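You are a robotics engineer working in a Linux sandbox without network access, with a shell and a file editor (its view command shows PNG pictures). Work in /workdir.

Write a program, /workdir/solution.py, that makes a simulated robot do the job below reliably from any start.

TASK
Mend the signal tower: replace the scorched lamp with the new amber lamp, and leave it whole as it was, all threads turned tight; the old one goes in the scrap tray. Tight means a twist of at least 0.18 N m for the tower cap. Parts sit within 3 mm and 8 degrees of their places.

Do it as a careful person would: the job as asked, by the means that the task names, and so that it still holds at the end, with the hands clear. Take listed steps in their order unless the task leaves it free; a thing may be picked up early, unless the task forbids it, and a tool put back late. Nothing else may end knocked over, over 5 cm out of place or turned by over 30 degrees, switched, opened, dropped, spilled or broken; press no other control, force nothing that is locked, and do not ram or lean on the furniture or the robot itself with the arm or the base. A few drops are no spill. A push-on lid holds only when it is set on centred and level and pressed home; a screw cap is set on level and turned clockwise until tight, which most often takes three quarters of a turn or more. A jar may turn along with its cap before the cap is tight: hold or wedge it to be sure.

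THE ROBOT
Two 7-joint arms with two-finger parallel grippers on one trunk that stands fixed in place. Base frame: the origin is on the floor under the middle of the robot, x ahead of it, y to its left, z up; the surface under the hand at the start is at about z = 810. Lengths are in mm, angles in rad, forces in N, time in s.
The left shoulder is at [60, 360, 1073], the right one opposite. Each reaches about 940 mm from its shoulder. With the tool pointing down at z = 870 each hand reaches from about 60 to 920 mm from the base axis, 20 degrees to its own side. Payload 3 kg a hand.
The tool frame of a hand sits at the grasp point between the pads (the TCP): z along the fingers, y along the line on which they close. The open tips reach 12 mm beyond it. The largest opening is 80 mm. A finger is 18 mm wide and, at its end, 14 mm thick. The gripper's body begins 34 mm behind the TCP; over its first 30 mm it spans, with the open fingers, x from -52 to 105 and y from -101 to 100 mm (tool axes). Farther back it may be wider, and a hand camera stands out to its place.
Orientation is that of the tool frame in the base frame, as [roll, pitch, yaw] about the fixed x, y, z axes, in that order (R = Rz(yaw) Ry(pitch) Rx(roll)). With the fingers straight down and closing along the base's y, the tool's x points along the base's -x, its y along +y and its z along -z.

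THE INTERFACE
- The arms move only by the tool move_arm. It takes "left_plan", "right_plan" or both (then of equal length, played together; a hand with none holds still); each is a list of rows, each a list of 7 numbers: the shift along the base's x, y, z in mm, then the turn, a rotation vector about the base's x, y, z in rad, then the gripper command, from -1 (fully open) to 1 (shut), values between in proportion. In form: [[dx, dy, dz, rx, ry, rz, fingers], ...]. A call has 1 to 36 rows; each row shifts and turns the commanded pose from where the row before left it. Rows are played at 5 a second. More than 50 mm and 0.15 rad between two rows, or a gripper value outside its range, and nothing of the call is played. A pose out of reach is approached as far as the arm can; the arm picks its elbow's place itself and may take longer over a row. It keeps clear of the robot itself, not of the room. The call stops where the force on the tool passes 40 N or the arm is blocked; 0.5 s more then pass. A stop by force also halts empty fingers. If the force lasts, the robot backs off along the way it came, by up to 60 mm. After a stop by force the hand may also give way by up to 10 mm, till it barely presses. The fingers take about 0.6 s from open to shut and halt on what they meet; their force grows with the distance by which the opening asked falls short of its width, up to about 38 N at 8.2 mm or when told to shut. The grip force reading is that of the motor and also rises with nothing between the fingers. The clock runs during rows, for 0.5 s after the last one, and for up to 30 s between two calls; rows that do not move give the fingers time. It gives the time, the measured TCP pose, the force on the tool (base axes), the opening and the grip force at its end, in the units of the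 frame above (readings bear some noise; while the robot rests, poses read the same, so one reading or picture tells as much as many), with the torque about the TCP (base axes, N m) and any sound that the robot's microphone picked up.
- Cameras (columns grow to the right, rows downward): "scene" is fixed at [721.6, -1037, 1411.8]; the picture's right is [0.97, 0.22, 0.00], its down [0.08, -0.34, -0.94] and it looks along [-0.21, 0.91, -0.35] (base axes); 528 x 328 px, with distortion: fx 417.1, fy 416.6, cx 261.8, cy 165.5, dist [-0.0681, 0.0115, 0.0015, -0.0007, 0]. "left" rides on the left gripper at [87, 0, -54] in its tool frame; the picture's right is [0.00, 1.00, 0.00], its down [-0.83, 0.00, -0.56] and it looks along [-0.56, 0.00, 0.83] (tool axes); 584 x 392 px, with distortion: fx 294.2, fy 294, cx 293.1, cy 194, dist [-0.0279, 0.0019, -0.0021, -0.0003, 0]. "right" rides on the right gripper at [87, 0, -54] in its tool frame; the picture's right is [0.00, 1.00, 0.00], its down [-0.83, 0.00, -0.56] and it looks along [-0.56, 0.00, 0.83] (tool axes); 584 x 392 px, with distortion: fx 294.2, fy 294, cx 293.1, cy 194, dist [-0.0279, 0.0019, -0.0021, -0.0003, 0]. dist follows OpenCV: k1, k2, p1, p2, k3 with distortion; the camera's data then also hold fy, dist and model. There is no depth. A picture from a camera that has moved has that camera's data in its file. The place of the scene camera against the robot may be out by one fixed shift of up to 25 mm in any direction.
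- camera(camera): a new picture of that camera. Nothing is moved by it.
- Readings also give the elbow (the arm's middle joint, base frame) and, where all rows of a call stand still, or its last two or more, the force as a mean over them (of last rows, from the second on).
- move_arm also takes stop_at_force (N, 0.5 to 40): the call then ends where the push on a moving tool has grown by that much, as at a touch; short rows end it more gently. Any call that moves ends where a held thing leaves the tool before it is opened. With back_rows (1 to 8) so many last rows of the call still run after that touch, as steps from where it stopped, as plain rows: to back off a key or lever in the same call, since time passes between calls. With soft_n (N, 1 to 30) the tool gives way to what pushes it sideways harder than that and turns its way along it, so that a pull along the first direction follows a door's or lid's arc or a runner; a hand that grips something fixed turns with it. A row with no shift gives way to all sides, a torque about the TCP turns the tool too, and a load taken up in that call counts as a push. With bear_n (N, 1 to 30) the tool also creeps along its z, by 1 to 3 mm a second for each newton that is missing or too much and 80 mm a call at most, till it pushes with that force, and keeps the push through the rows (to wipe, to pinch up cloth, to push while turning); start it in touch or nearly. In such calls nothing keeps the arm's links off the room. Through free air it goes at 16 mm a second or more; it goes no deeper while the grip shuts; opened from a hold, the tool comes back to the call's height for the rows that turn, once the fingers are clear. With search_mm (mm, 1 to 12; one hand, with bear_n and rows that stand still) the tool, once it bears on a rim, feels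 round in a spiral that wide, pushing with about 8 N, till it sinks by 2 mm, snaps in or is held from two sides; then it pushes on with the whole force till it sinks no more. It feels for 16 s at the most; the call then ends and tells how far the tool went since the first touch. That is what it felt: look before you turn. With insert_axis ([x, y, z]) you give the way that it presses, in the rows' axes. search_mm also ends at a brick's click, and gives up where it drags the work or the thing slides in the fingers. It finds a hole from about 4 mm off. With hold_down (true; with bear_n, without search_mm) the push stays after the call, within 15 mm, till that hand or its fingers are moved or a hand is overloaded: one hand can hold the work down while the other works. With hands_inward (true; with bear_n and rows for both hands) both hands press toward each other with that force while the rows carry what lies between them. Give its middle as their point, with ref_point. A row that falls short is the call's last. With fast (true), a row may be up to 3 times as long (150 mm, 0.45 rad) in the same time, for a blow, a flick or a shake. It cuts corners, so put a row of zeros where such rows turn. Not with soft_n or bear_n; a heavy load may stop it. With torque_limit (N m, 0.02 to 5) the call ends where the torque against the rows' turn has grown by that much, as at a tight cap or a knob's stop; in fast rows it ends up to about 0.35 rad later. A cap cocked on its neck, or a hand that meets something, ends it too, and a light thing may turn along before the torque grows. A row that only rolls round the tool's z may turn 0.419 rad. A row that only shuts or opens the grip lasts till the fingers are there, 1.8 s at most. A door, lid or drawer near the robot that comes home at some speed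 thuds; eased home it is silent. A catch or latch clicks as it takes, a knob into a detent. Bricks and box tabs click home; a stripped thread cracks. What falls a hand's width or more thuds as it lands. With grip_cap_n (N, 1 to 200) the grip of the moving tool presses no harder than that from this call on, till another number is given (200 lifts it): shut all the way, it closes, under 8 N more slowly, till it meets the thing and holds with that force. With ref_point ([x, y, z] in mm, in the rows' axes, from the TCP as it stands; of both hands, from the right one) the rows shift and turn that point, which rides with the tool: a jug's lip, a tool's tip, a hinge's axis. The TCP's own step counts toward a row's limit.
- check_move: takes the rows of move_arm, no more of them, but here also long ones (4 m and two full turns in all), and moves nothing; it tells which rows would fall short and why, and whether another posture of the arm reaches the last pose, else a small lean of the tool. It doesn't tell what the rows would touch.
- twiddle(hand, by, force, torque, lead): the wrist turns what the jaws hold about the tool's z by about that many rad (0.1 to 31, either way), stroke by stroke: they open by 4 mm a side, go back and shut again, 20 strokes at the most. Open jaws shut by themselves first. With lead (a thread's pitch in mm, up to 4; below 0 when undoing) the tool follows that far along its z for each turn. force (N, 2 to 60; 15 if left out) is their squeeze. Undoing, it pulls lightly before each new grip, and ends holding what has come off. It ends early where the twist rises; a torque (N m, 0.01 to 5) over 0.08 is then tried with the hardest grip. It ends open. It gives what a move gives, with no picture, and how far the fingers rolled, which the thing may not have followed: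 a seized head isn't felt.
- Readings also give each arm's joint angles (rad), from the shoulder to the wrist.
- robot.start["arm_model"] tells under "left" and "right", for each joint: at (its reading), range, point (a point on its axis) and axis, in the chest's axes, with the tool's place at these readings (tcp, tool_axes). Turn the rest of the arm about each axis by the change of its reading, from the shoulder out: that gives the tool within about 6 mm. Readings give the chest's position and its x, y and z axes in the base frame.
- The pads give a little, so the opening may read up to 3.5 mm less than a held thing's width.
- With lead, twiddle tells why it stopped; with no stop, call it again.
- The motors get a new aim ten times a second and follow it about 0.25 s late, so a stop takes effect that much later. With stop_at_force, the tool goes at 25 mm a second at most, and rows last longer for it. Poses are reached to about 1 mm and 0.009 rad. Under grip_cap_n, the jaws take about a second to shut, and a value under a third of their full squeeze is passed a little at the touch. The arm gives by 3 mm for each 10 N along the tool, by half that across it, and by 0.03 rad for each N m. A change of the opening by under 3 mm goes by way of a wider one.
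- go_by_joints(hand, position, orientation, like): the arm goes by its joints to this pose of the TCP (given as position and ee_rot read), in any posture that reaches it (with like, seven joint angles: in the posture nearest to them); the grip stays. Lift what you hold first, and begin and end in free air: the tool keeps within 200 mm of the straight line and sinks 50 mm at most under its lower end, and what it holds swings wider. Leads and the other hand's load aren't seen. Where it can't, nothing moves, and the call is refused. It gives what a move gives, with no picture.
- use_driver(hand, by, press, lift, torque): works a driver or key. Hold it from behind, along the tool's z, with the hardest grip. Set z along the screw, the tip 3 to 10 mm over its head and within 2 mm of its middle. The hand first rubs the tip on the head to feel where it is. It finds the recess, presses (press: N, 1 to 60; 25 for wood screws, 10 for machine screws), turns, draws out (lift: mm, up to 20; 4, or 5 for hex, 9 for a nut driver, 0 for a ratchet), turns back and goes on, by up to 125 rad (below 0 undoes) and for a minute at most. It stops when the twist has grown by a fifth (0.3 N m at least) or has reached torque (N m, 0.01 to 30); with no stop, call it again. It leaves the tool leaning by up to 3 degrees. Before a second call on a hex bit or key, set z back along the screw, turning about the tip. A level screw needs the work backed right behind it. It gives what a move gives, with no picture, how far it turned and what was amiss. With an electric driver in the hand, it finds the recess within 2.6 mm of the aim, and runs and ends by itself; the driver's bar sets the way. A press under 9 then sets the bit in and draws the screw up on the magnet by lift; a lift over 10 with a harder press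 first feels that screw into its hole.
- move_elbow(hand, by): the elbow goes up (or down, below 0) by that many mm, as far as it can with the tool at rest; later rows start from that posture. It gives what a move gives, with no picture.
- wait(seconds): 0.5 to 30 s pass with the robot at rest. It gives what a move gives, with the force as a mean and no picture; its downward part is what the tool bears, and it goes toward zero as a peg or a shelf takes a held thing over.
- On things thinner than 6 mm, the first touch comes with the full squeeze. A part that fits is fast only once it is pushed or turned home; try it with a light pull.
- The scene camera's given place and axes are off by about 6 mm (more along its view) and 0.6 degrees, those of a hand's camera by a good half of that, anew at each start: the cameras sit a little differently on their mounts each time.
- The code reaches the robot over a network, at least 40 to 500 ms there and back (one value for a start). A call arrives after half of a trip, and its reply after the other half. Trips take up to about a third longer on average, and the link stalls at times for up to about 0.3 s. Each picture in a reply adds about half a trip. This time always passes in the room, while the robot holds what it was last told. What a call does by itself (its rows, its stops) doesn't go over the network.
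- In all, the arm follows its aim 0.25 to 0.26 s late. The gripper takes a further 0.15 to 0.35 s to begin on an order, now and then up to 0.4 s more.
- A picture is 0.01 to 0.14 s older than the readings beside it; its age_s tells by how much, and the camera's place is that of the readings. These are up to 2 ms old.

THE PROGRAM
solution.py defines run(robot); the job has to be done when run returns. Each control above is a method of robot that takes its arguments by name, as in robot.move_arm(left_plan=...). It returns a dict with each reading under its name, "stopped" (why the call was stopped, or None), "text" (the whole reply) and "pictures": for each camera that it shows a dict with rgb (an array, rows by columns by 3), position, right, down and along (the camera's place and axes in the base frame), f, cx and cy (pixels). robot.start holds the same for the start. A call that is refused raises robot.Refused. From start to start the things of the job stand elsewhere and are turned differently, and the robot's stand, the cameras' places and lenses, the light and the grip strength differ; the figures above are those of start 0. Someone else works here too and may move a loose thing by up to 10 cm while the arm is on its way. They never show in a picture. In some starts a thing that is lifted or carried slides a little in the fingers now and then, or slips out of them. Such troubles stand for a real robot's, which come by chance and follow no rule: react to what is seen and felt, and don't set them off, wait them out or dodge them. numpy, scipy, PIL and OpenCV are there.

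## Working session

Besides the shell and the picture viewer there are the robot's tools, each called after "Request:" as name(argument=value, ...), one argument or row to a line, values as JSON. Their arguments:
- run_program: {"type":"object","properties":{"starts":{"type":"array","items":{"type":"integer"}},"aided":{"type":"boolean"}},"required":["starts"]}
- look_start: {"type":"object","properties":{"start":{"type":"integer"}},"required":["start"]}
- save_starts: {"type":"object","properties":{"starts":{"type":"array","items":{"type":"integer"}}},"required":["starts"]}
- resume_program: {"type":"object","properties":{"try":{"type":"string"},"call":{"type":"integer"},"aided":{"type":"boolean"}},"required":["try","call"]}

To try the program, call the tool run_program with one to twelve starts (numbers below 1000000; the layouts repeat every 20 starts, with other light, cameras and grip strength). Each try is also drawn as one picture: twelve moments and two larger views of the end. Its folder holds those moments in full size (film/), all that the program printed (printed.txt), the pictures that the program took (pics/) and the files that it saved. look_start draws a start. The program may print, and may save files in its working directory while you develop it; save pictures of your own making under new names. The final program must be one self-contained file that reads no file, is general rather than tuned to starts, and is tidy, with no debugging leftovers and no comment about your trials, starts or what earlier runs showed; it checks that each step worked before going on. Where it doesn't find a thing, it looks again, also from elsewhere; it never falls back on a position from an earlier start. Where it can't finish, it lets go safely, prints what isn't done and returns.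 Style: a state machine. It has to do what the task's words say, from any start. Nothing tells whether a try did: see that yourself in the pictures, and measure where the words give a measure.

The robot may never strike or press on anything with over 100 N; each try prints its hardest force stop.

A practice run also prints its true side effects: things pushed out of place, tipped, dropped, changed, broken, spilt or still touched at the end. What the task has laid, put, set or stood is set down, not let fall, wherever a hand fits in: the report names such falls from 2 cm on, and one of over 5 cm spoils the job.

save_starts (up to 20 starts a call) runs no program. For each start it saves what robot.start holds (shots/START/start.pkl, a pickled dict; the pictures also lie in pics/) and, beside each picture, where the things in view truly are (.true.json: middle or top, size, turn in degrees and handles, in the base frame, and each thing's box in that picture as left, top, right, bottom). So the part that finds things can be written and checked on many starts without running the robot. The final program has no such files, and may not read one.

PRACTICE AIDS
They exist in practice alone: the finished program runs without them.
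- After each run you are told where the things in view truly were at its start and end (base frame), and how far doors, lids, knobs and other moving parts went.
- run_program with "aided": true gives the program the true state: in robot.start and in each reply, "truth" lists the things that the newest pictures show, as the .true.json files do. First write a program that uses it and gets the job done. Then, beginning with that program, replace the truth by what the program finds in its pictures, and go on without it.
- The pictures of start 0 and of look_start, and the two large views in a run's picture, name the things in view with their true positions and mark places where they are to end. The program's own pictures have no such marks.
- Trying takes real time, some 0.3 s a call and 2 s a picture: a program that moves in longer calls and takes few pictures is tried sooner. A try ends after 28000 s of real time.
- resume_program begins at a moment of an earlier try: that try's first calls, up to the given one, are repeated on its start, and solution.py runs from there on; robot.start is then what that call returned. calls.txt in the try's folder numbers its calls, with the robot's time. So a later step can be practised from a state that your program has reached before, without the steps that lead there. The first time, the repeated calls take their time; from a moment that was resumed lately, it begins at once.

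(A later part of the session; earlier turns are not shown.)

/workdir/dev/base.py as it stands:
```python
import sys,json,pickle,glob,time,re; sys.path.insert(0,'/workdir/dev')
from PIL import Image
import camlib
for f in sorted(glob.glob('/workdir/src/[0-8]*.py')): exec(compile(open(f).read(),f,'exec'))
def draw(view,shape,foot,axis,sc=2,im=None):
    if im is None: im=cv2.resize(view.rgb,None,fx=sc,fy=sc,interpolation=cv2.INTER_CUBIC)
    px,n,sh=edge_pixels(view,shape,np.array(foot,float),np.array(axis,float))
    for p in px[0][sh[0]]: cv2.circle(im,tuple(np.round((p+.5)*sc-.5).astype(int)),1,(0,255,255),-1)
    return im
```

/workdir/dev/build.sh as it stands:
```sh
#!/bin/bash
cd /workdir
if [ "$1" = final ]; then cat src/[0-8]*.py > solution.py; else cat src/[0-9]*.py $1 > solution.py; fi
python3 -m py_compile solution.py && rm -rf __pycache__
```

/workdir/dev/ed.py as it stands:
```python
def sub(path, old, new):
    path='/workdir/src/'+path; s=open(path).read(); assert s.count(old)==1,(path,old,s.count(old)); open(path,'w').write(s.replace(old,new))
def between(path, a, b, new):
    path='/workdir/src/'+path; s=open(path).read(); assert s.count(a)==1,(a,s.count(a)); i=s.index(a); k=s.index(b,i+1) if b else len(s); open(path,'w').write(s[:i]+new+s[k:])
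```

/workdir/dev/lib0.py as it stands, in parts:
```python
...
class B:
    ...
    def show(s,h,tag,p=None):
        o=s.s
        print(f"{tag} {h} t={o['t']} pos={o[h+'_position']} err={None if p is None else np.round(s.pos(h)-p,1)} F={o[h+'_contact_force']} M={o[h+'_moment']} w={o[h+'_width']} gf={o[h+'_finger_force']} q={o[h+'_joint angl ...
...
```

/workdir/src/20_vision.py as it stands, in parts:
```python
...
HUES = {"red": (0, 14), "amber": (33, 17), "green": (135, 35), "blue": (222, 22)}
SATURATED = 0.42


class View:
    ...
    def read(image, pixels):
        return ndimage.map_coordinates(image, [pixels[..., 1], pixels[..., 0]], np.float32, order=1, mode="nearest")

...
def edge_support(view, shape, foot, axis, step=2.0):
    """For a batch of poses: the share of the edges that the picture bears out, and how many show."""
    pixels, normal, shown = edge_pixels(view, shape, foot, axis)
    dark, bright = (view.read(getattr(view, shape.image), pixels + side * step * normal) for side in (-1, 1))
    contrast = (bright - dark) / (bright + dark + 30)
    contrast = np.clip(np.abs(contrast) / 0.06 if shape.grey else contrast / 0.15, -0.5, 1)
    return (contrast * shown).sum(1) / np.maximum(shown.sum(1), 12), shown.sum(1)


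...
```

```bash
cd /workdir; cat src/40_room.py src/50_body.py src/60_plan.py
```

```text
# ---------------------------------------------------------------- the room

OWN_SPACE = 300.0            # so far ahead of the robot nothing stands
TRUNK_RADIUS = 70.0


def outside(*gaps):
    """Distance from a solid, given the distances past each pair of its faces."""
    return np.sqrt(sum(np.maximum(gap, 0) ** 2 for gap in gaps)) + np.minimum(np.maximum.reduce(gaps), 0)


def from_cylinder(points, foot, axis, radius, height):
    points = points - foot
    z = points @ axis
    return outside(np.sqrt(np.maximum((points * points).sum(-1) - z * z, 0)) - radius, np.maximum(-z, z - height))


def without_specks(mask):
    """The mask with its small holes filled."""
    holes, _ = ndimage.label(~mask)
    return mask | (np.bincount(holes.ravel()) * CELL ** 2 < 1500)[holes]


class Room:
    """What is known of the desk and of the things on it."""

    def __init__(self):
        self.tower = None            # foot of the lowest lamp
        self.tray = None             # foot and long axis
        self.parts = []
        self.shunned = []            # places where a part could not be set down
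        self.bare = self.low = np.zeros(GRID.shape[:2], bool)        # bare desk, and flat clutter
        self.to_clutter = self.to_unknown = np.maximum(OWN_SPACE - GRID[..., 0], 0)
        self.to_edge = np.zeros(GRID.shape[:2])

    @property
    def desk(self):
        return NOMINAL_DESK if self.tower is None else self.tower[2] - STACK_FOOT

    @property
    def rod_top(self):
        return self.desk + ROD_TOP

    @property
    def floor(self):
        """For each cell, the level on which a part would rest there."""
        return self.desk + TRAY_FLOOR * (self.past_tray(GRID) < 0 if self.tray else 0 * self.bare)

    @property
    def open_desk(self):
        return self.bare & (from_place(self.tower) > FOOT_RADIUS + 10)

    def seat(self, level):
        return self.tower + level * LAMP_BODY * UP

    def on_rod(self, part):
        return part.foot is not None and np.linalg.norm((part.foot - self.tower)[:2]) < 12

    @property
    def stack(self):
        return sorted(filter(self.on_rod, self.parts), key=lambda part: part.foot[2])

    @property
    def loose(self):
        return [part for part in self.parts if part.foot is not None and not self.on_rod(part)]

    def past_tray(self, xy):
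        """Distance past the tray's outline; below zero inside it."""
        foot, axis = self.tray
        local = np.abs((xy - foot[:2]) @ np.array([axis, np.cross(UP, axis)])[:, :2].T) - TRAY_HALF
        return outside(local[..., 0], local[..., 1])

    def in_tray(self, part):
        return part.foot is not None and self.tray is not None and self.past_tray(part.middle[:2]) < -15

    def map_desk(self, bare):
        """Take over a map of the bare desk. The known things stand on desk, and the floor before it is free."""
        covered = [from_place(self.tower) - FOOT_RADIUS, *(from_place(part.middle) - RADIUS for part in self.loose)]
        covered += [self.past_tray(GRID)] if self.tray else []
        bare = np.any([bare, *(past < 25 for past in covered if not bare[past < 0].all())], 0)
        self.bare = without_specks(bare)
        before = np.cumsum(ndimage.binary_opening(self.bare, iterations=5), 0) == 0
        free = without_specks(bare | before & (GRID[..., 0] < self.tower[0] - 100))
        seams = ndimage.binary_dilation(self.low & ~free, iterations=4) & ndimage.binary_dilation(free, iterations=4)
        self.to_clutter = CELL * ndimage.distance_transform_edt(free)
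        self.to_unknown = CELL * ndimage.distance_transform_edt(without_specks(free | self.low | seams))
        self.to_edge = CELL * ndimage.distance_transform_edt(self.bare)

    def tower_balls(self):
        top = max([part.foot[2] + part.height for part in self.stack], default=self.tower[2])
        return bar(self.tower - 60 * UP, np.append(self.tower[:2], top - 12), RADIUS + 3)

    def known_balls(self):
        return np.vstack([self.tower_balls(), *(part.balls(part.foot, part.axis) for part in self.loose)])

    def gaps(self, centres, radii, leave_out=None):
        """For each row of balls, the least distance to each thing."""
        xy, z = centres[..., :2], centres[..., 2] - self.desk
        distances = [z, np.linalg.norm(xy, axis=-1) - TRUNK_RADIUS,
                     np.minimum(outside(at_cells(self.to_clutter, xy), z - LOW_HEIGHT),
                                outside(at_cells(self.to_unknown, xy), z - UNKNOWN_HEIGHT))]
        if self.tower is not None:
            foot = self.tower - STACK_FOOT * UP
            distances += [from_cylinder(centres, foot, UP, radius, height) for radius, height in
                          ((FOOT_RADIUS, FOOT_HEIGHT), (RADIUS, STACK_FOOT), (ROD_RADIUS, ROD_TOP))]
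        if self.tray:
            distances.append(outside(np.abs(self.past_tray(xy) + 2) - 2, z - TRAY_HEIGHT))
        for part in self.parts:
            if part.foot is not None and part is not leave_out:
                body = min(part.height, LAMP_BODY)
                distances.append(from_cylinder(centres, part.foot, part.axis, RADIUS, body))
        return np.stack([(distance - radii).min(-1) for distance in distances], -1)

    def free_spots(self, count):
        """The most open places on the desk near the tower."""
        from_tower = from_place(self.tower)
        spaces = [(self.to_edge, 55, 90), (self.to_unknown, 55, 140), (from_tower, FOOT_RADIUS + 45, 170)]
        spaces += [(from_place(part.middle), 85, 170) for part in self.loose]
        spaces += [(from_place(place), 40, 60) for place in self.shunned]
        if self.tray:
            spaces.append((self.past_tray(GRID), 45, 120))
        score = -from_tower / 500
        for space, least, ample in spaces:
            score = np.where(space < least, -99, score - np.maximum((ample - space) / (ample - least), 0) ** 2)
        return [np.append(GRID[cell], self.desk) for cell in peaks(score, -50, count, 60)]


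# ---------------------------------------------------------------- the robot

FULL_OPENING = 80.0
ROLL_STEP = 0.39
DESK_TILTS = (-33.0, 52.0)   # so far the hand can lean either way with its fingers at the desk


class Trouble(Exception):
    """A step did not go as planned."""


class Refusal(Trouble):
    """The robot did not take an order."""


@dataclass
class Grip:
    """A part in a hand, with its foot and axis in the tool frame."""

    hand: str
    part: Part
    foot: np.ndarray
    axis: np.ndarray
    tries: int = 0               # at threading it on the rod
    bumps: int = 0               # early touches while it was being set down

    @property
    def by_its_end(self):
        """Whether the part has slid so far that it could swivel at a touch."""
        return np.linalg.norm(self.foot + self.part.height / 2 * self.axis) > 15

    @property
    def tilt(self):
        """The tool's tilt at which the part is upright."""
        return np.degrees(np.arctan2(self.axis[0], -self.axis[2]))

    @property
    def quarters(self):
        """Quarter turns by which the part is still short of upright when it is set down from this grip."""
        return np.ceil(max(DESK_TILTS[0] - self.tilt, self.tilt - DESK_TILTS[1], 10) / 90 - 10 / 90)

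    @property
    def resting_tilt(self):
        """The tool's tilt at which the part is set down."""
        return np.clip(self.tilt - 90 * np.sign(self.tilt) * self.quarters, *DESK_TILTS)

    def place(self, position, orientation):
        """The point on which the part would rest with the tool in this pose."""
        axis = orientation @ self.axis
        return position + orientation @ self.foot - self.part.foot_over(0, axis)


class Body:
    """The robot's latest readings and its elementary moves."""

    def __init__(self, robot):
        self.robot, self.readings = robot, robot.start
        start = robot.start
        self.arms = {hand: Arm(start["arm_model"][hand], np.array(start["chest position"]), start["chest axes"])
                     for hand in HANDS}
        self.mounts = {camera: np.zeros(6) for camera in (*HANDS, "scene")}
        self.openings = dict.fromkeys(HANDS, FULL_OPENING)
        self.grip = None             # the part that is being carried
        self.steadying = None        # the hand that is round the tower's housing
        position, orientation = self.pose("left")
        picture = start["pictures"]["left"]
        self.eye_in_tool = (picture["position"] - position) @ orientation
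        self.sight_in_tool = unit(picture["along"] - 0.15 * np.array(picture["down"])) @ orientation

    def pose(self, hand):
        rotation = Rotation.from_euler("xyz", self.readings[f"{hand}_ee_rot"])
        return np.array(self.readings[f"{hand}_position"], float), rotation.as_matrix()

    def joints(self, hand):
        return np.array(self.readings[f"{hand}_joint angles"], float)

    def width(self, hand):
        return self.readings[f"{hand}_width"]

    def moment(self, hand):
        return self.readings[f"{hand}_moment"]

    def holds(self, hand):
        return self.openings[hand] == 0 and abs(self.width(hand) - 2 * RADIUS) < 4

    def call(self, control, **arguments):
        """Use a control; returns why it was stopped, or None."""
        try:
            self.readings = getattr(self.robot, control)(**arguments)
        except self.robot.Refused as refusal:
            raise Refusal(f"{control} was refused: {refusal}") from refusal
        return self.readings["stopped"]

    def rows(self, hand, count, shift=(0, 0, 0), rotation=(0, 0, 0), **options):
        """Spread a shift and a turn evenly over so many rows."""
        row = [*(np.concatenate([shift, rotation]) / count).tolist(), 1 - 2 * self.openings[hand] / FULL_OPENING]
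        for done in range(0, count, 36):
            stopped = self.call("move_arm", **{f"{hand}_plan": [row] * min(36, count - done)}, **options)
            if stopped:
                return stopped
        return None

    def slide(self, hand, position, orientation=None, step=25.0, **options):
        """Go straight to a pose, by at most `step` mm a row."""
        here, frame = self.pose(hand)
        rotation = np.zeros(3) if orientation is None else turn_between(frame, orientation)
        count = max(np.linalg.norm(position - here) / step, np.linalg.norm(rotation) / 0.1, 1)
        return self.rows(hand, int(np.ceil(count)), position - here, rotation, **options)

    def settle(self, hand, position, orientation):
        """Make up for the little by which a move misses its pose."""
        for _ in range(3):
            if np.linalg.norm((position - self.pose(hand)[0]) * [1, 1, 0.5]) > 0.9:
                self.slide(hand, position, orientation)

    def roll(self, hand, angle, rise=0.0, step=ROLL_STEP, **options):
        """Turn about the tool's z (above zero: anticlockwise seen from behind it), drawing back by `rise`."""
        back = -self.pose(hand)[1][:, 2]
        return self.rows(hand, int(np.ceil(abs(angle) / step)), rise * back, angle * back, **options)

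    def set_fingers(self, hand, opening):
        if self.openings[hand] != opening:
            self.openings[hand] = opening
            self.rows(hand, 1)

    def swing(self, hand, q):
        """Go by the joints to a posture."""
        position, orientation = (a[0] for a in self.arms[hand].pose(q))
        stopped = self.call("go_by_joints", hand=hand, position=position.tolist(), like=q.tolist(),
                            orientation=Rotation.from_matrix(orientation).as_euler("xyz").tolist())
        if stopped:
            raise Trouble(f"the {hand} arm was stopped on its way: {stopped}")

    def in_tool(self, hand):
        """Balls of the hand and of what it holds."""
        grip = self.grip
        if grip and grip.hand == hand:
            return np.vstack([hand_balls(2 * RADIUS), grip.part.balls(grip.foot, grip.axis)])
        return hand_balls(self.width(hand))

    def placed(self, hand, balls):
        position, orientation = self.pose(hand)
        return np.column_stack([balls[:, :3] @ orientation.T + position, balls[:, 3]])

    def view(self, camera, picture):
        """A picture taken where the arms are now, with what they cover left out."""
        balls = []
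        for hand in HANDS:
            own = hand_balls(self.width(hand))
            if hand == camera:
                balls.append(self.placed(hand, own[own[:, 2] > -35] + [0, 0, 0, 1.5]))
            else:
                centres, radii = self.arms[hand].balls(self.joints(hand), own)
                balls.append(np.column_stack([centres[0], radii]))
        return View(picture, self.mounts[camera]).behind(np.vstack(balls))

    def look(self, hand):
        self.call("wait", seconds=0.5)
        return self.view(hand, self.robot.camera(camera=hand)["pictures"][hand])


# ---------------------------------------------------------------- planning

HEADINGS = np.arange(-180, 180, 10.0)
SWIVELS = np.array([-0.9, -0.45, 0.0, 0.45, 0.9])
LEAST_GAP, ROUTE_GAP, ARM_MARGIN = 2.0, 20.0, 20.0
ROLL_MARGIN, LONGEST_SWING = 0.5, 1.3        # rad


class NoWay(Trouble):
    """No clear route was found."""


@dataclass
class Stance:
    """A pose of the tool at its work, the arm's posture there, and the one from which it goes straight to it."""

    hand: str
    position: np.ndarray
    orientation: np.ndarray
    posture: np.ndarray
    hover: np.ndarray
    cost: float


def cheapest(stances):
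    return min(filter(None, stances), key=lambda stance: stance.cost, default=None)


def other(hand):
    return HANDS[1 - HANDS.index(hand)]


class Planner:
    """Chooses postures and routes that keep the arm clear. One arm moves at a time, while the other is parked."""

    def __init__(self, body, room):
        self.body, self.room = body, room
        self.rest, self.chance = {}, np.random.default_rng(0)
        self.refused = {hand: [] for hand in HANDS}      # postures to which the robot would not go
        for hand, arm in body.arms.items():
            place = arm.shoulder * [1, 1.15, 1] + [300, 0, 200]
            self.rest[hand] = arm.solve(place, tool_frame(180, 0), [0, -0.6, 0, 2.2, 0, 1.5, 0])[0][0]

    def parked(self, hand):
        """Where an arm stays while the other one works: at rest, unless it steadies the tower."""
        return self.body.joints(hand) if hand == self.body.steadying else self.rest[hand]

    def gaps(self, hand, q, in_tool, leave_out=None, other_at=None):
        """For each posture, the distance to each thing in the room, to the other arm and to refused postures."""
        arm, other_arm = self.body.arms[hand], self.body.arms[other(hand)]
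        (others,), sizes = other_arm.balls(self.parked(other(hand)) if other_at is None else other_at, ROUGH_HAND)
        centres, radii = arm.balls(q, ROUGH_HAND)
        apart = (cdist(centres.reshape(-1, 3), others) - sizes).min(1).reshape(-1, len(radii)) - radii
        return np.column_stack([self.room.gaps(*arm.balls(q, in_tool), leave_out), apart.min(1) - ARM_MARGIN,
                                *(200 * (np.abs(q - posture).max(1) - 0.15) for posture in self.refused[hand])])

    def postures(self, hand, positions, orientations):
        """Postures with the elbow in several places for each pose: the index of the pose, and the joints."""
        arm = self.body.arms[hand]
        index, swivel = (a.ravel() for a in np.meshgrid(np.arange(len(positions)), SWIVELS))
        side = np.sign(arm.shoulder[1])
        wrist = positions[index] - 200 * orientations[index, :, 2] - arm.shoulder
        bearing = np.arctan2(wrist[:, 1], wrist[:, 0])
        heading = np.arctan2(orientations[index, 0, 1], -orientations[index, 1, 1])
        middle = (arm.low[6] + arm.high[6]) / 2
        seed = np.tile([0.0, 0.3, 0.0, 1.9, 0.0, 1.0, 0.0], (len(index), 1))
        seed[:, 0], seed[:, 2] = -side * bearing - swivel, 1.3 * swivel
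        seed[:, 6] = (side * (heading - bearing - np.pi) - middle + np.pi) % (2 * np.pi) - np.pi + middle
        q, reached = arm.solve(positions[index], orientations[index], seed, 30)
        return index[reached], q[reached]

    def strain(self, hand, q):
        """Cost of postures near the joints' limits, nearly stretched, or with the elbow far over."""
        arm = self.body.arms[hand]
        spare = np.minimum(q - arm.low, arm.high - q)
        return (np.exp(-(spare - JOINT_MARGIN) / 0.12).sum(1) + np.exp((0.7 - q[:, 3]) / 0.15)
                + 0.15 * q[:, 2] ** 2 + 0.05 * q[:, 4] ** 2)

    def stance(self, hand, positions, orientations, run_in, in_tool, extra=0.0, roll_end=None, **scene):
        """The best of these poses to go straight to from the offset `run_in`, or None if none is clear.

        `extra` is a cost for each pose; `roll_end` asks for the last joint near that reading; `scene` is for `gaps`.
        """
        arm = self.body.arms[hand]
        index, postures = self.postures(hand, positions, orientations)
        q, cost = postures, np.broadcast_to(extra, len(positions))[index].astype(float)
        shares = np.linspace(0, 1, int(np.ceil(np.linalg.norm(run_in, axis=-1).max() / 30)) + 1)
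        for share in shares:
            if not len(q):
                return None
            q, reached = arm.solve((positions + share * run_in)[index], orientations[index], q, 10)
            gaps = self.gaps(hand, q, in_tool, **scene)
            risk = np.exp(-np.maximum(gaps, 0) / 9).sum(1) + self.strain(hand, q)
            cost += risk if share == 0 else risk / len(shares)
            keep = np.flatnonzero(reached & (gaps.min(1) > LEAST_GAP))
            index, postures, q, cost = index[keep], postures[keep], q[keep], cost[keep]
        if not len(q):
            return None
        cost += 0.02 * np.abs(q - self.body.joints(hand)).sum(1)
        if roll_end is not None:
            cost += np.abs(q[:, 6] - roll_end)
        best = cost.argmin()
        return Stance(hand, positions[index[best]], orientations[index[best]], postures[best], q[best], cost[best])

    def roll_limit(self, hand, sense):
        """Reading of the last joint at which a stroke in this sense (above zero: anticlockwise) ends."""
        arm = self.body.arms[hand]
        return arm.high[6] - ROLL_MARGIN if sense * arm.shoulder[1] > 0 else arm.low[6] + ROLL_MARGIN

    def viewpoint(self, hand, target, distances, tilts, best_headings):
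        """A stance from which the hand's camera looks at the target, past the tower if that isn't the target."""
        distance, heading, tilt = (a.ravel() for a in np.meshgrid(distances, HEADINGS[::2], tilts))
        orientations = tool_frame(heading, tilt)
        eyes = target - distance[:, None] * (orientations @ self.body.sight_in_tool)
        extra = distance / 300 + np.abs(tilt - tilts[0]) / 100
        extra = extra + 3 * (1 - np.cos(np.radians(heading[:, None] - best_headings)).max(1))
        if self.room.tower is not None and np.linalg.norm((target - self.room.tower)[:2]) > FOOT_RADIUS:
            rays = np.linspace(eyes, target + 0 * eyes, 20)
            gap = from_cylinder(rays, self.room.tower - STACK_FOOT * UP, UP, RADIUS, ROD_TOP).min(0)
            extra = extra + 2 * np.exp(-gap / 15)
        return self.stance(hand, eyes - orientations @ self.body.eye_in_tool, orientations, 0 * UP,
                           self.body.in_tool(hand) + [0, 0, 0, 10], extra=extra)

    def waypoints(self, hand, start, goal):
        """Postures above, behind and beside both ends of a way, and the one of rest with the hand turned likewise."""
        arm, found = self.body.arms[hand], []
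        for end in (start, goal):
            (position,), (orientation,) = arm.pose(end)
            q = np.tile(end, (6, 1))
            for distance in np.arange(50, 401, 70):
                aside = 1.5 * np.sign(arm.shoulder[1]) * max(distance - 120, 0)
                shifts = [distance * UP, distance * unit(UP - orientation[:, 2]), distance * unit([-1, 0, 1]),
                          (-min(distance, 120), aside, 30), (-0.6 * distance, aside, 0.2 * distance),
                          (-0.6 * distance, aside, 0.6 * abs(aside))]
                q, reached = arm.solve(position + np.array(shifts), orientation, q, 15)
                found += list(q[reached])
            found.append(np.append(self.rest[hand][:6], end[6]))
        return found

    def shortest(self, hand, nodes):
        """The shortest clear way by the joints from the first posture to the second through any others, or None."""
        in_tool, other_at = self.body.in_tool(hand), self.body.joints(other(hand))
        gaps = self.gaps(hand, nodes, in_tool, other_at=other_at)
        least = np.minimum(gaps[:2].min(0) - 1, LEAST_GAP)
        usable = (gaps >= least).all(1)
        nodes, gaps = nodes[usable], gaps[usable]
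        wanted = np.maximum(np.minimum(gaps - 3, ROUTE_GAP), least)
        lengths = np.linalg.norm((nodes[:, None] - nodes) * [1, 1, 1, 1, 0.5, 0.5, 0.3], axis=-1) + 0.3
        lengths += np.add.outer(*[np.maximum(ROUTE_GAP - gaps.min(1), 0) / 40] * 2)
        cleared = set()
        for _ in range(400):
            distances, before = dijkstra(lengths, indices=1, return_predecessors=True)
            if np.isinf(distances[0]):
                break
            path = [0]
            while path[-1] != 1:
                path.append(before[path[-1]])
            for a, b in set(pairwise(path)) - cleared:
                steps = np.linspace(nodes[a], nodes[b], int(np.abs(nodes[a] - nodes[b]).max() / 0.03) + 3)
                if any((self.gaps(hand, some, in_tool, other_at=other_at) < np.minimum(wanted[a], wanted[b])).any()
                       for some in (steps[1::8], steps)):
                    lengths[a, b] = lengths[b, a] = np.inf
                    break
                cleared.add((a, b))
            else:
                return nodes[path]
        return None

    def route(self, hand, goal):
        """Postures that lead the arm to the goal; more waypoints are drawn at random if the plain ones don't do."""
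        arm, start = self.body.arms[hand], self.body.joints(hand)
        nodes = np.array([start, goal, *self.waypoints(hand, start, goal)])
        for _ in range(4):
            path = self.shortest(hand, nodes)
            if path is not None:
                return path
            drawn = nodes[self.chance.integers(len(nodes), size=(30, 2))].mean(1) + self.chance.normal(0, 0.2, (30, 7))
            nodes = np.vstack([nodes, np.clip(drawn, arm.low + 0.2, arm.high - 0.2)])
        raise NoWay(f"no clear way for the {hand} arm")

    def swing(self, hand, start, goal, halvings=2):
        """Go from one posture to the next; a step that the robot refuses is halved."""
        try:
            self.body.swing(hand, goal)
        except Refusal:
            if not halvings:
                self.refused[hand].append(goal)
                raise
            for a, b in pairwise(np.linspace(start, goal, 3)):
                self.swing(hand, a, b, halvings - 1)

    def bring(self, hand, goal, slack):
        if np.abs(self.body.joints(hand) - goal).max() > slack:
            for a, b in pairwise(self.route(hand, goal)):
                for step in pairwise(np.linspace(a, b, int(np.abs(b - a).max() / LONGEST_SWING) + 2)):
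                    self.swing(hand, *step)

    def travel(self, hand, goal):
        """Park the other arm, making way for it if need be, and bring this one to a posture."""
        try:
            self.bring(other(hand), self.parked(other(hand)), 0.15)
        except NoWay:
            self.bring(hand, self.rest[hand], 0.15)
            self.bring(other(hand), self.parked(other(hand)), 0.15)
        self.bring(hand, goal, 0.005)
```

```bash
cd /workdir; ls -la runs/039_start126/pics | tail -20; wc -c runs/039_start126/printed.txt; cat runs/039_start126/calls.txt | awk '{printf "%s:%s:%s  ", $1,$2,$4} END{print ""}'; cat dev/off.py; free -m; cat /sys/fs/cgroup/memory.max /sys/fs/cgroup/memory.events /sys/fs/cgroup/memory.peak 2>&1
```

```text
-rw-r--r-- 1 agent agent    275 Jan  1  1970 049_right.json
-rw-r--r-- 1 agent agent 279268 Jan  1  1970 049_right.png
-rw-r--r-- 1 agent agent    278 Jan  1  1970 059_left.json
-rw-r--r-- 1 agent agent 289397 Jan  1  1970 059_left.png
-rw-r--r-- 1 agent agent    277 Jan  1  1970 115_left.json
-rw-r--r-- 1 agent agent 234824 Jan  1  1970 115_left.png
-rw-r--r-- 1 agent agent    275 Jan  1  1970 124_left.json
-rw-r--r-- 1 agent agent 242911 Jan  1  1970 124_left.png
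-rw-r--r-- 1 agent agent    279 Jan  1  1970 131_left.json
-rw-r--r-- 1 agent agent 300226 Jan  1  1970 131_left.png
-rw-r--r-- 1 agent agent    276 Jan  1  1970 141_left.json
-rw-r--r-- 1 agent agent 264054 Jan  1  1970 141_left.png
-rw-r--r-- 1 agent agent    275 Jan  1  1970 148_left.json
-rw-r--r-- 1 agent agent 265882 Jan  1  1970 148_left.png
-rw-r--r-- 1 agent agent    278 Jan  1  1970 152_left.json
-rw-r--r-- 1 agent agent 296809 Jan  1  1970 152_left.png
-rw-r--r-- 1 agent agent    272 Jan  1  1970 162_left.json
-rw-r--r-- 1 agent agent 266727 Jan  1  1970 162_left.png
-rw-r--r-- 1 agent agent    281 Jan  1  1970 165_left.json
-rw-r--r-- 1 agent agent 269099 Jan  1  1970 165_left.png
0 runs/039_start126/printed.txt
1:1.4:wait  2:1.5:camera  3:24.1:go_by_joints  4:26.8:go_by_joints  5:27.9:wait  6:28.1:camera  7:31.6:go_by_joints  8:33.8:go_by_joints  9:36.8:go_by_joints  10:39.0:go_by_joints  11:40.2:go_by_joints  12:41.4:wait  13:41.6:camera  14:45.3:go_by_joints  15:46.5:wait  16:46.7:camera  17:51.3:go_by_joints  18:53.4:go_by_joints  19:55.7:go_by_joints  20:57.8:go_by_joints  21:59.0:wait  22:59.2:camera  23:63.5:go_by_joints  24:65.8:go_by_joints  25:67.0:wait  26:67.1:camera  27:70.3:go_by_joints  28:72.5:go_by_joints  29:74.6:go_by_joints  30:75.8:wait  31:76.0:camera  32:94.3:go_by_joints  33:96.4:go_by_joints  34:99.5:go_by_joints  35:101.5:go_by_joints  36:103.0:go_by_joints  37:104.2:wait  38:104.3:camera  39:109.1:move_arm  40:110.0:move_arm  41:112.2:move_arm  42:115.1:go_by_joints  43:117.3:go_by_joints  44:119.5:go_by_joints  45:120.7:wait  46:120.9:camera  47:122.5:move_arm  48:125.6:move_arm  49:126.5:move_arm  50:128.5:move_arm  51:131.6:move_arm  52:132.7:move_arm  53:134.2:move_arm  54:135.5:move_arm  55:138.6:move_arm  56:139.5:move_arm  57:141.3:move_arm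  58:144.4:move_arm  59:145.6:move_arm  60:147.2:move_arm  61:148.5:move_arm  62:151.6:move_arm  63:152.5:move_arm  64:154.3:move_arm  65:157.4:move_arm  66:158.5:move_arm  67:159.9:move_arm  68:161.2:move_arm  69:164.3:move_arm  70:165.2:move_arm  71:167.0:move_arm  72:170.2:move_arm  73:171.3:move_arm  74:172.8:move_arm  75:174.2:move_arm  76:177.2:move_arm  77:178.2:move_arm  78:179.9:move_arm  79:183.1:move_arm  80:184.2:move_arm  81:185.9:move_arm  82:187.2:move_arm  83:191.5:move_arm  84:193.8:move_arm  85:197.5:go_by_joints  86:199.5:go_by_joints  87:201.4:go_by_joints  88:203.6:go_by_joints  89:205.5:go_by_joints  90:206.9:go_by_joints  91:208.3:wait  92:208.4:camera  93:211.4:move_arm  94:212.4:move_arm  95:213.3:move_arm  96:217.9:move_arm  97:219.2:move_arm  98:222.3:move_arm  99:223.5:wait  100:223.7:camera  101:233.3:go_by_joints  102:235.5:go_by_joints  103:237.7:go_by_joints  104:239.8:go_by_joints  105:241.0:wait  106:241.2:camera  107:243.1:move_arm  108:247.3:move_arm  109:249.1:move_arm  110:253.4:move_arm  111:255.2:go_by_joints  112:257.3:go_by_joints  113:259.4:go_by_joints  114:260.5:wait  115:260.7:camera  116:265.1:move_arm  117:269.6:move_arm  118:270.9:move_arm  119:274.0:move_arm  120:275.2:wait  121:275.4:camera  122:285.9:go_by_joints  123:287.1:wait  124:287.3:camera  125:289.8:move_arm  126:295.5:move_arm  127:296.4:move_arm  128:298.5:move_arm  129:304.3:move_arm  130:306.9:go_by_joints  131:308.2:go_by_joints  132:309.4:wait  133:309.6:camera  134:315.5:go_by_joints  135:316.7:wait  136:316.9:camera  
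exec(open('/workdir/dev/base.py').read())
exec(open('/workdir/src/90_dev.py').read())
print=_print
class FakeR:
    class Refused(Exception): pass
    def __init__(s,n): s.start=pickle.load(open(f'/workdir/shots/{n%20}/start.pkl','rb'))
def load(run,n):
    j=Job(FakeR(int(run.split('start')[1]))); p=f'/workdir/runs/{run}/state{n:03d}.pkl'; _load(j,p)
    r=pickle.load(open(p,'rb')).get('readings')
    if r: j.body.readings=r
    return j
def pic(j,run,n,w=None):
    f=glob.glob(f'/workdir/runs/{run}/pics/{n:03d}_[lr]*.png')[0]; h='left' if 'left' in f else 'right'
    v=View(camlib.load(f),j.body.mounts[h])
    R=v.given_axes@np.array([[0,1,0],[-.8276,0,-.5613],[-.5613,0,.8276]]); p=v.given-R@[87,0,-54]
    b=hand_balls(w or 80); b=b[b[:,2]>-35]; v=v.behind(np.column_stack([b[:,:3]@R.T+p,b[:,3]+1.5])); v.tool=(p,R); return v
class Replay:
    class Refused(Exception): pass
    def __init__(s,run,upto=10**9):
        d=f'/workdir/runs/{run}'; s.start=pickle.load(open(d+'/start.pkl','rb')); s.q=[]; s.pics=sorted(f for f in glob.glob(d+'/pics/*.png') if '/000_' not in f)
        with open(d+'/replies.pkl','rb') as f:
            try:
                while len(s.q)<upto: s.q.append(pickle.load(f))
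            except EOFError: pass
        k=0
        for n,a,r in s.q:
            for c in r['pictures']: r['pictures'][c]['file']=s.pics[k]; k+=1
    def __getattr__(s,name):
        def call(**k):
            if not s.q: raise EOFError
            if name=='camera' or name=='wait':
                while s.q and s.q[0][0]!=name: s.q.pop(0)
            n,a,r=s.q[0]
            if n!=name: return s.last
            s.q.pop(0)
            for p in r['pictures'].values(): p['rgb']=np.array(Image.open(p['file']).convert('RGB'))
            if name!='camera': s.last=r
            return r
        return call
def replay(run,upto=10**9):
    j=Job(_Robot(Replay(run,upto)))
    try: j.run()
    except EOFError: pass
    return j
def replies(run):
    q=[None]
    with open(f'/workdir/runs/{run}/replies.pkl','rb') as f:
        try:
            while 1: q.append(pickle.load(f))
        except EOFError: pass
    return q
def tru(r,name):
    return next((t for t in r.get('truth') or [] if t['name']==name and 'centre' in t),None)
               total        used        free      shared  buff/cache   available
Mem:            3987         347        3643          13         214        3639
Swap:              0           0           0
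cat: /sys/fs/cgroup/memory.max: No such file or directory
cat: /sys/fs/cgroup/memory.events: No such file or directory
cat: /sys/fs/cgroup/memory.peak: No such file or directory
```

View /workdir/runs/039_start126/pics/165_left.png

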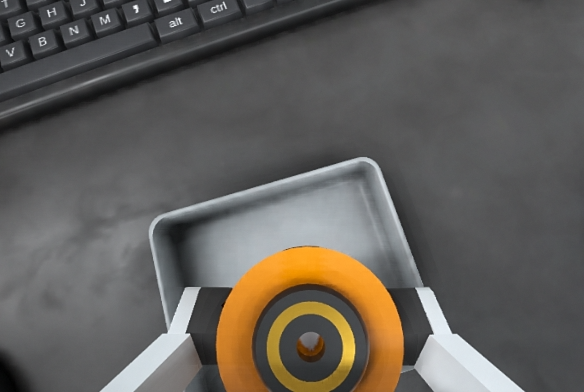

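```bash
cd /workdir; python3 - <<'E'
exec(open('/workdir/dev/ed.py').read())
sub('20_vision.py' if False else '/workdir/src/20_vision.py','''    """For a batch of poses: the share of the edges that the picture bears out, and how many show."""
''','''    """For a batch of poses: the share of the edges that the picture bears out, and how many show."""
    if np.ndim(foot) > 1 and len(foot) > MOST_POSES:
        return np.hstack([edge_support(view, shape, foot[i:i + MOST_POSES], axis[i:i + MOST_POSES], step)
                          for i in range(0, len(foot), MOST_POSES)])
''')
sub('/workdir/src/20_vision.py','SATURATED = 0.42\n','SATURATED = 0.42\nMOST_POSES = 100             # tried at once, to keep the memory small\n')
E
grep -n MOST_POSES src/*.py; timeout 550 python3 -u dev/tmem.py
```

```text
after import (99, 99)
loaded (124, 124)
view kept 9 MB peak 13 MB 0.2 s (134, 133)
held kept 0 MB peak 464 MB 8.3 s (135, 620)
(array([4.7, 0. , 9. ]), np.float64(0.3611111111111111))
tray kept 0 MB peak 36 MB 2.2 s (172, 620)
None
part kept 0 MB peak 279 MB 29.6 s (181, 620)
(None, None)
stack kept 0 MB peak 342 MB 5.6 s (136, 620)
(array([617.9, -81.8, 895.7]), np.float64(0.0))
grip kept 0 MB peak 10 MB 14.3 s (145, 620)Traceback (most recent call last):
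  File "<stdin>", line 2, in <module>
  File "<string>", line 2, in sub
FileNotFoundError: [Errno 2] No such file or directory: '/workdir/src//workdir/src/20_vision.py'
```

```bash
cd /workdir; python3 - <<'E'
exec(open('/workdir/dev/ed.py').read())
sub('20_vision.py','''    """For a batch of poses: the share of the edges that the picture bears out, and how many show."""
''','''    """For a batch of poses: the share of the edges that the picture bears out, and how many show."""
    if np.ndim(foot) > 1 and len(foot) > MOST_POSES:
        return np.hstack([edge_support(view, shape, foot[i:i + MOST_POSES], axis[i:i + MOST_POSES], step)
                          for i in range(0, len(foot), MOST_POSES)])
''')
sub('20_vision.py','SATURATED = 0.42\n','SATURATED = 0.42\nMOST_POSES = 100             # tried at once, to keep the memory small\n')
E
grep -n MOST_POSES src/*.py; timeout 550 python3 -u dev/tmem.py; sed -n 292,322p src/70_job.py
```

```text
src/20_vision.py:7:MOST_POSES = 100             # tried at once, to keep the memory small
src/20_vision.py:188:    if np.ndim(foot) > 1 and len(foot) > MOST_POSES:
src/20_vision.py:189:        return np.hstack([edge_support(view, shape, foot[i:i + MOST_POSES], axis[i:i + MOST_POSES], step)
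src/20_vision.py:190:                          for i in range(0, len(foot), MOST_POSES)])
after import (99, 99)
loaded (124, 124)
view kept 9 MB peak 13 MB 0.2 s (134, 133)
held kept 0 MB peak 8 MB 4.5 s (138, 138)
(array([4.7, 0. , 9. ]), np.float64(0.3611111111111111))
tray kept 0 MB peak 19 MB 2.6 s (144, 150)
None
part kept 0 MB peak 16 MB 23.9 s (142, 150)
(None, None)
stack kept 0 MB peak 11 MB 2.6 s (142, 150)
(array([617.9, -81.8, 895.7]), np.float64(0.0))
grip kept 0 MB peak 10 MB 14.6 s (145, 150)
    def let_go(self, place, opening=FULL_OPENING):
        """Open the fingers, note that the part now rests on the place, and lift the hand clear of it."""
        body, hand, part = self.body, self.hand, self.body.grip.part
        axis = body.pose(hand)[1] @ body.grip.axis
        part.axis = unit(axis * (UP if abs(axis[2]) > 0.7 else 1 - UP))
        body.set_fingers(hand, opening)
        body.grip, part.foot = None, part.foot_over(place, part.axis)
        if body.slide(hand, body.pose(hand)[0] + self.lift_for(place) * UP, stop_at_force=2 * TOUCH):
            raise Trouble(f"the hand caught on something as it left the {part.name}")
        body.set_fingers(hand, FULL_OPENING)

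    def set_down(self, stance, opening=FULL_OPENING):
        """Set the held part down where the stance has it, unless something has come into the way."""
        body, room, grip = self.body, self.room, self.body.grip
        place, tray = grip.place(stance.position, stance.orientation), room.tray
        self.go(stance, "set a part down")
        self.notice(self.look())
        if any(np.linalg.norm((part.middle - place)[:2]) < 2 * RADIUS + 10 for part in room.loose):
            raise Trouble("something has come to stand on the chosen place")
        if tray and not (room.tray and np.linalg.norm(room.tray[0] - tray[0]) < 8):
            raise Trouble("the tray has been moved")
        self.hold_over(place + (DESK_LIFT - 10) * UP, grip.resting_tilt)
        if self.lower(place[2]) > 12 + 10 * grip.bumps:      # if it keeps touching early, it hangs lower than thought
            grip.bumps += 1
            raise Trouble(f"the {grip.part.name} met something before it was down")
        self.let_go(np.append(grip.place(*body.pose(self.hand))[:2], place[2]), opening)
        self.notice(self.look())

    def lift_clear(self):
        """Raise the hand above the rod or the desk; returns whether it got there."""
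        room, position = self.room, self.body.pose(self.hand)[0]
```

```bash
cd /workdir; dev/build.sh final; md5sum solution.py; for s in 127 128 120; do echo "== $s"; cat runs/039_start$s/printed.txt; cat runs/039_start$s/calls.txt | awk '{c=substr($4,1,1); if($4=="camera") printf "[%s@%s] ", $1,$2; else printf "%s", c} END{print ""}'; ls runs/039_start$s/pics/*.png | xargs -n1 basename | tr '\n' ' '; echo; done
```

```text
fc26882c9eae749c299ac29aabc50912  solution.py
== 127
Mended, with the cap tight at 0.32 N m.
w[2@1.5] ggw[6@11.8] ggw[10@19.2] gggw[15@26.9] gggw[20@37.6] ggw[24@45.0] gggw[29@53.6] gggggw[36@78.7] mmgggw[43@94.4] mmmmmmmmmmmmmmmmmmmmmmmmmmmmmmmmmmmmmmgggggggw[90@195.4] mmmmmmw[98@211.4] ggw[102@225.0] mmmmmmggw[112@244.3] mmmmw[118@260.9] ggw[122@276.2] mmmmmggggw[133@304.0] gw[136@311.9] mmmmmmw[144@329.1] ggggw[150@349.1] mmmmmgw[158@363.7] ggw[162@372.7] mmmmmmmw[171@404.2] ggw[175@413.9] gw[178@428.5] ggw[182@449.3] gw[185@454.4] ggggw[191@467.2] gggggw[198@482.2] ggggw[204@494.3] ggggw[210@508.3] mmmmgggw[219@525.4] gw[222@531.8] mmmmmmmw[231@574.7] ggw[235@584.2] mmmmmggw[244@599.6] gw[247@605.4] mmmmw[253@616.7] gggw[258@626.6] mmmmgggw[267@644.6] mmmmmmmmmmmmmmmmmmmmmmmmmmmmmmmmmmmmmggggggw[312@776.9] ggw[316@785.1] g
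000_left.png 000_right.png 000_scene.png 002_scene.png 007_right.png 012_right.png 018_right.png 025_left.png 030_left.png 036_left.png 045_right.png 054_left.png 113_left.png 122_left.png 127_left.png 138_left.png 145_left.png 150_left.png 162_left.png 166_left.png 175_left.png 182_left.png 190_left.png 195_left.png 205_left.png 209_left.png 213_left.png 217_right.png 221_right.png 227_left.png 235_left.png 241_right.png 248_left.png 257_left.png 260_left.png 271_left.png 275_left.png 285_left.png 288_left.png 294_left.png 299_left.png 309_right.png 357_right.png 362_right.png 
== 128
TAKE: the cap didn't come up with the hand
TAKE: the cap didn't come up with the hand
Mended, with the cap tight at 0.31 N m.
w[2@1.9] ggw[6@32.5] ggw[10@40.6] gggw[15@49.2] ggggw[21@63.2] ggw[25@72.8] gggw[30@82.4] gggggw[37@112.1] mmmmgggw[46@131.6] mmmmmmmmmmmmmmmmmmmmmmmmmmmmmmmmmmmmmggggggw[91@227.5] mmmmw[97@241.3] ggw[101@256.9] mmmmggw[109@275.4] mmmmw[115@293.6] ggw[119@308.3] mmmmmggggw[130@337.9] gw[133@346.0] mmmmmmw[141@365.8] ggggggw[149@388.6] mmmmgw[156@403.2] ggw[160@411.7] mmmmw[166@434.0] ggw[170@449.0] gw[173@459.6] mmmmggw[181@475.4] gw[184@482.0] mmmmmmw[192@515.6] ggw[196@525.7] mmmmmmmgw[206@545.9] gw[209@561.3] mmmmmmmmgggw[222@587.0] ggw[226@604.0] mmmmgw[233@619.0] gw[236@625.1] mmmmmmmmmw[247@647.3] ggggw[253@661.9] mmmgggw[261@680.3] mmmmmmmmmmmmmmmmmmmmmmmmmmmmmmmmmmmmmggggggw[306@801.1] ggw[310@808.7] gg
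000_left.png 000_right.png 000_scene.png 002_scene.png 007_right.png 012_right.png 018_right.png 027_left.png 032_left.png 039_left.png 048_right.png 059_left.png 113_left.png 121_left.png 126_left.png 135_left.png 142_left.png 147_left.png 159_left.png 163_left.png 172_left.png 181_right.png 189_right.png 193_right.png 200_right.png 205_right.png 208_right.png 217_right.png 220_right.png 229_right.png 233_right.png 244_right.png 247_right.png 261_right.png 266_right.png 273_right.png 276_right.png 288_right.png 294_left.png 303_right.png 351_right.png 355_right.png 
== 120
Mended, with the cap tight at 0.50 N m.
w[2@1.5] ggw[6@13.5] ggw[10@20.5] gggw[15@27.9] ggggw[21@39.3] ggw[25@46.9] gggw[30@54.5] gggggw[37@81.7] mmmgggw[45@97.7] mmmmmmmmmmmmmmmmmmmmmmmmmmmmmmmmmmmmmmmggggggw[92@186.6] mmmmmmw[100@201.0] ggw[104@215.3] mmmmmmggw[114@234.2] mmmmmw[121@250.1] gggw[126@266.0] mmmmmggw[135@286.7] gw[138@292.9] mmmmmmw[146@308.9] gggggw[153@328.4] mmmmmmmggw[164@345.2] ggw[168@352.9] mmmmmmw[176@374.9] ggw[180@386.6] mmmmmggw[189@400.8] gw[192@406.9] mmmmmmw[200@445.2] ggw[204@454.9] mmmmmmggw[214@470.7] gw[217@475.1] mmmmmmmmw[227@506.2] ggw[231@513.7] mmmgggw[239@529.0] mmmmmmmmmmmmmmmmmmmmmmmmmmmmmmmmmmmmmmmmmmgggggw[288@645.0] gggw[293@652.9] gg
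000_left.png 000_right.png 000_scene.png 002_scene.png 007_right.png 012_right.png 018_right.png 026_left.png 031_left.png 037_left.png 046_right.png 057_left.png 114_left.png 124_left.png 129_left.png 140_left.png 148_left.png 154_left.png 164_left.png 168_left.png 177_left.png 185_left.png 197_left.png 201_left.png 210_left.png 215_left.png 224_left.png 227_left.png 237_left.png 241_left.png 252_left.png 255_left.png 266_left.png 270_left.png 279_right.png 331_right.png 337_right.png 
```

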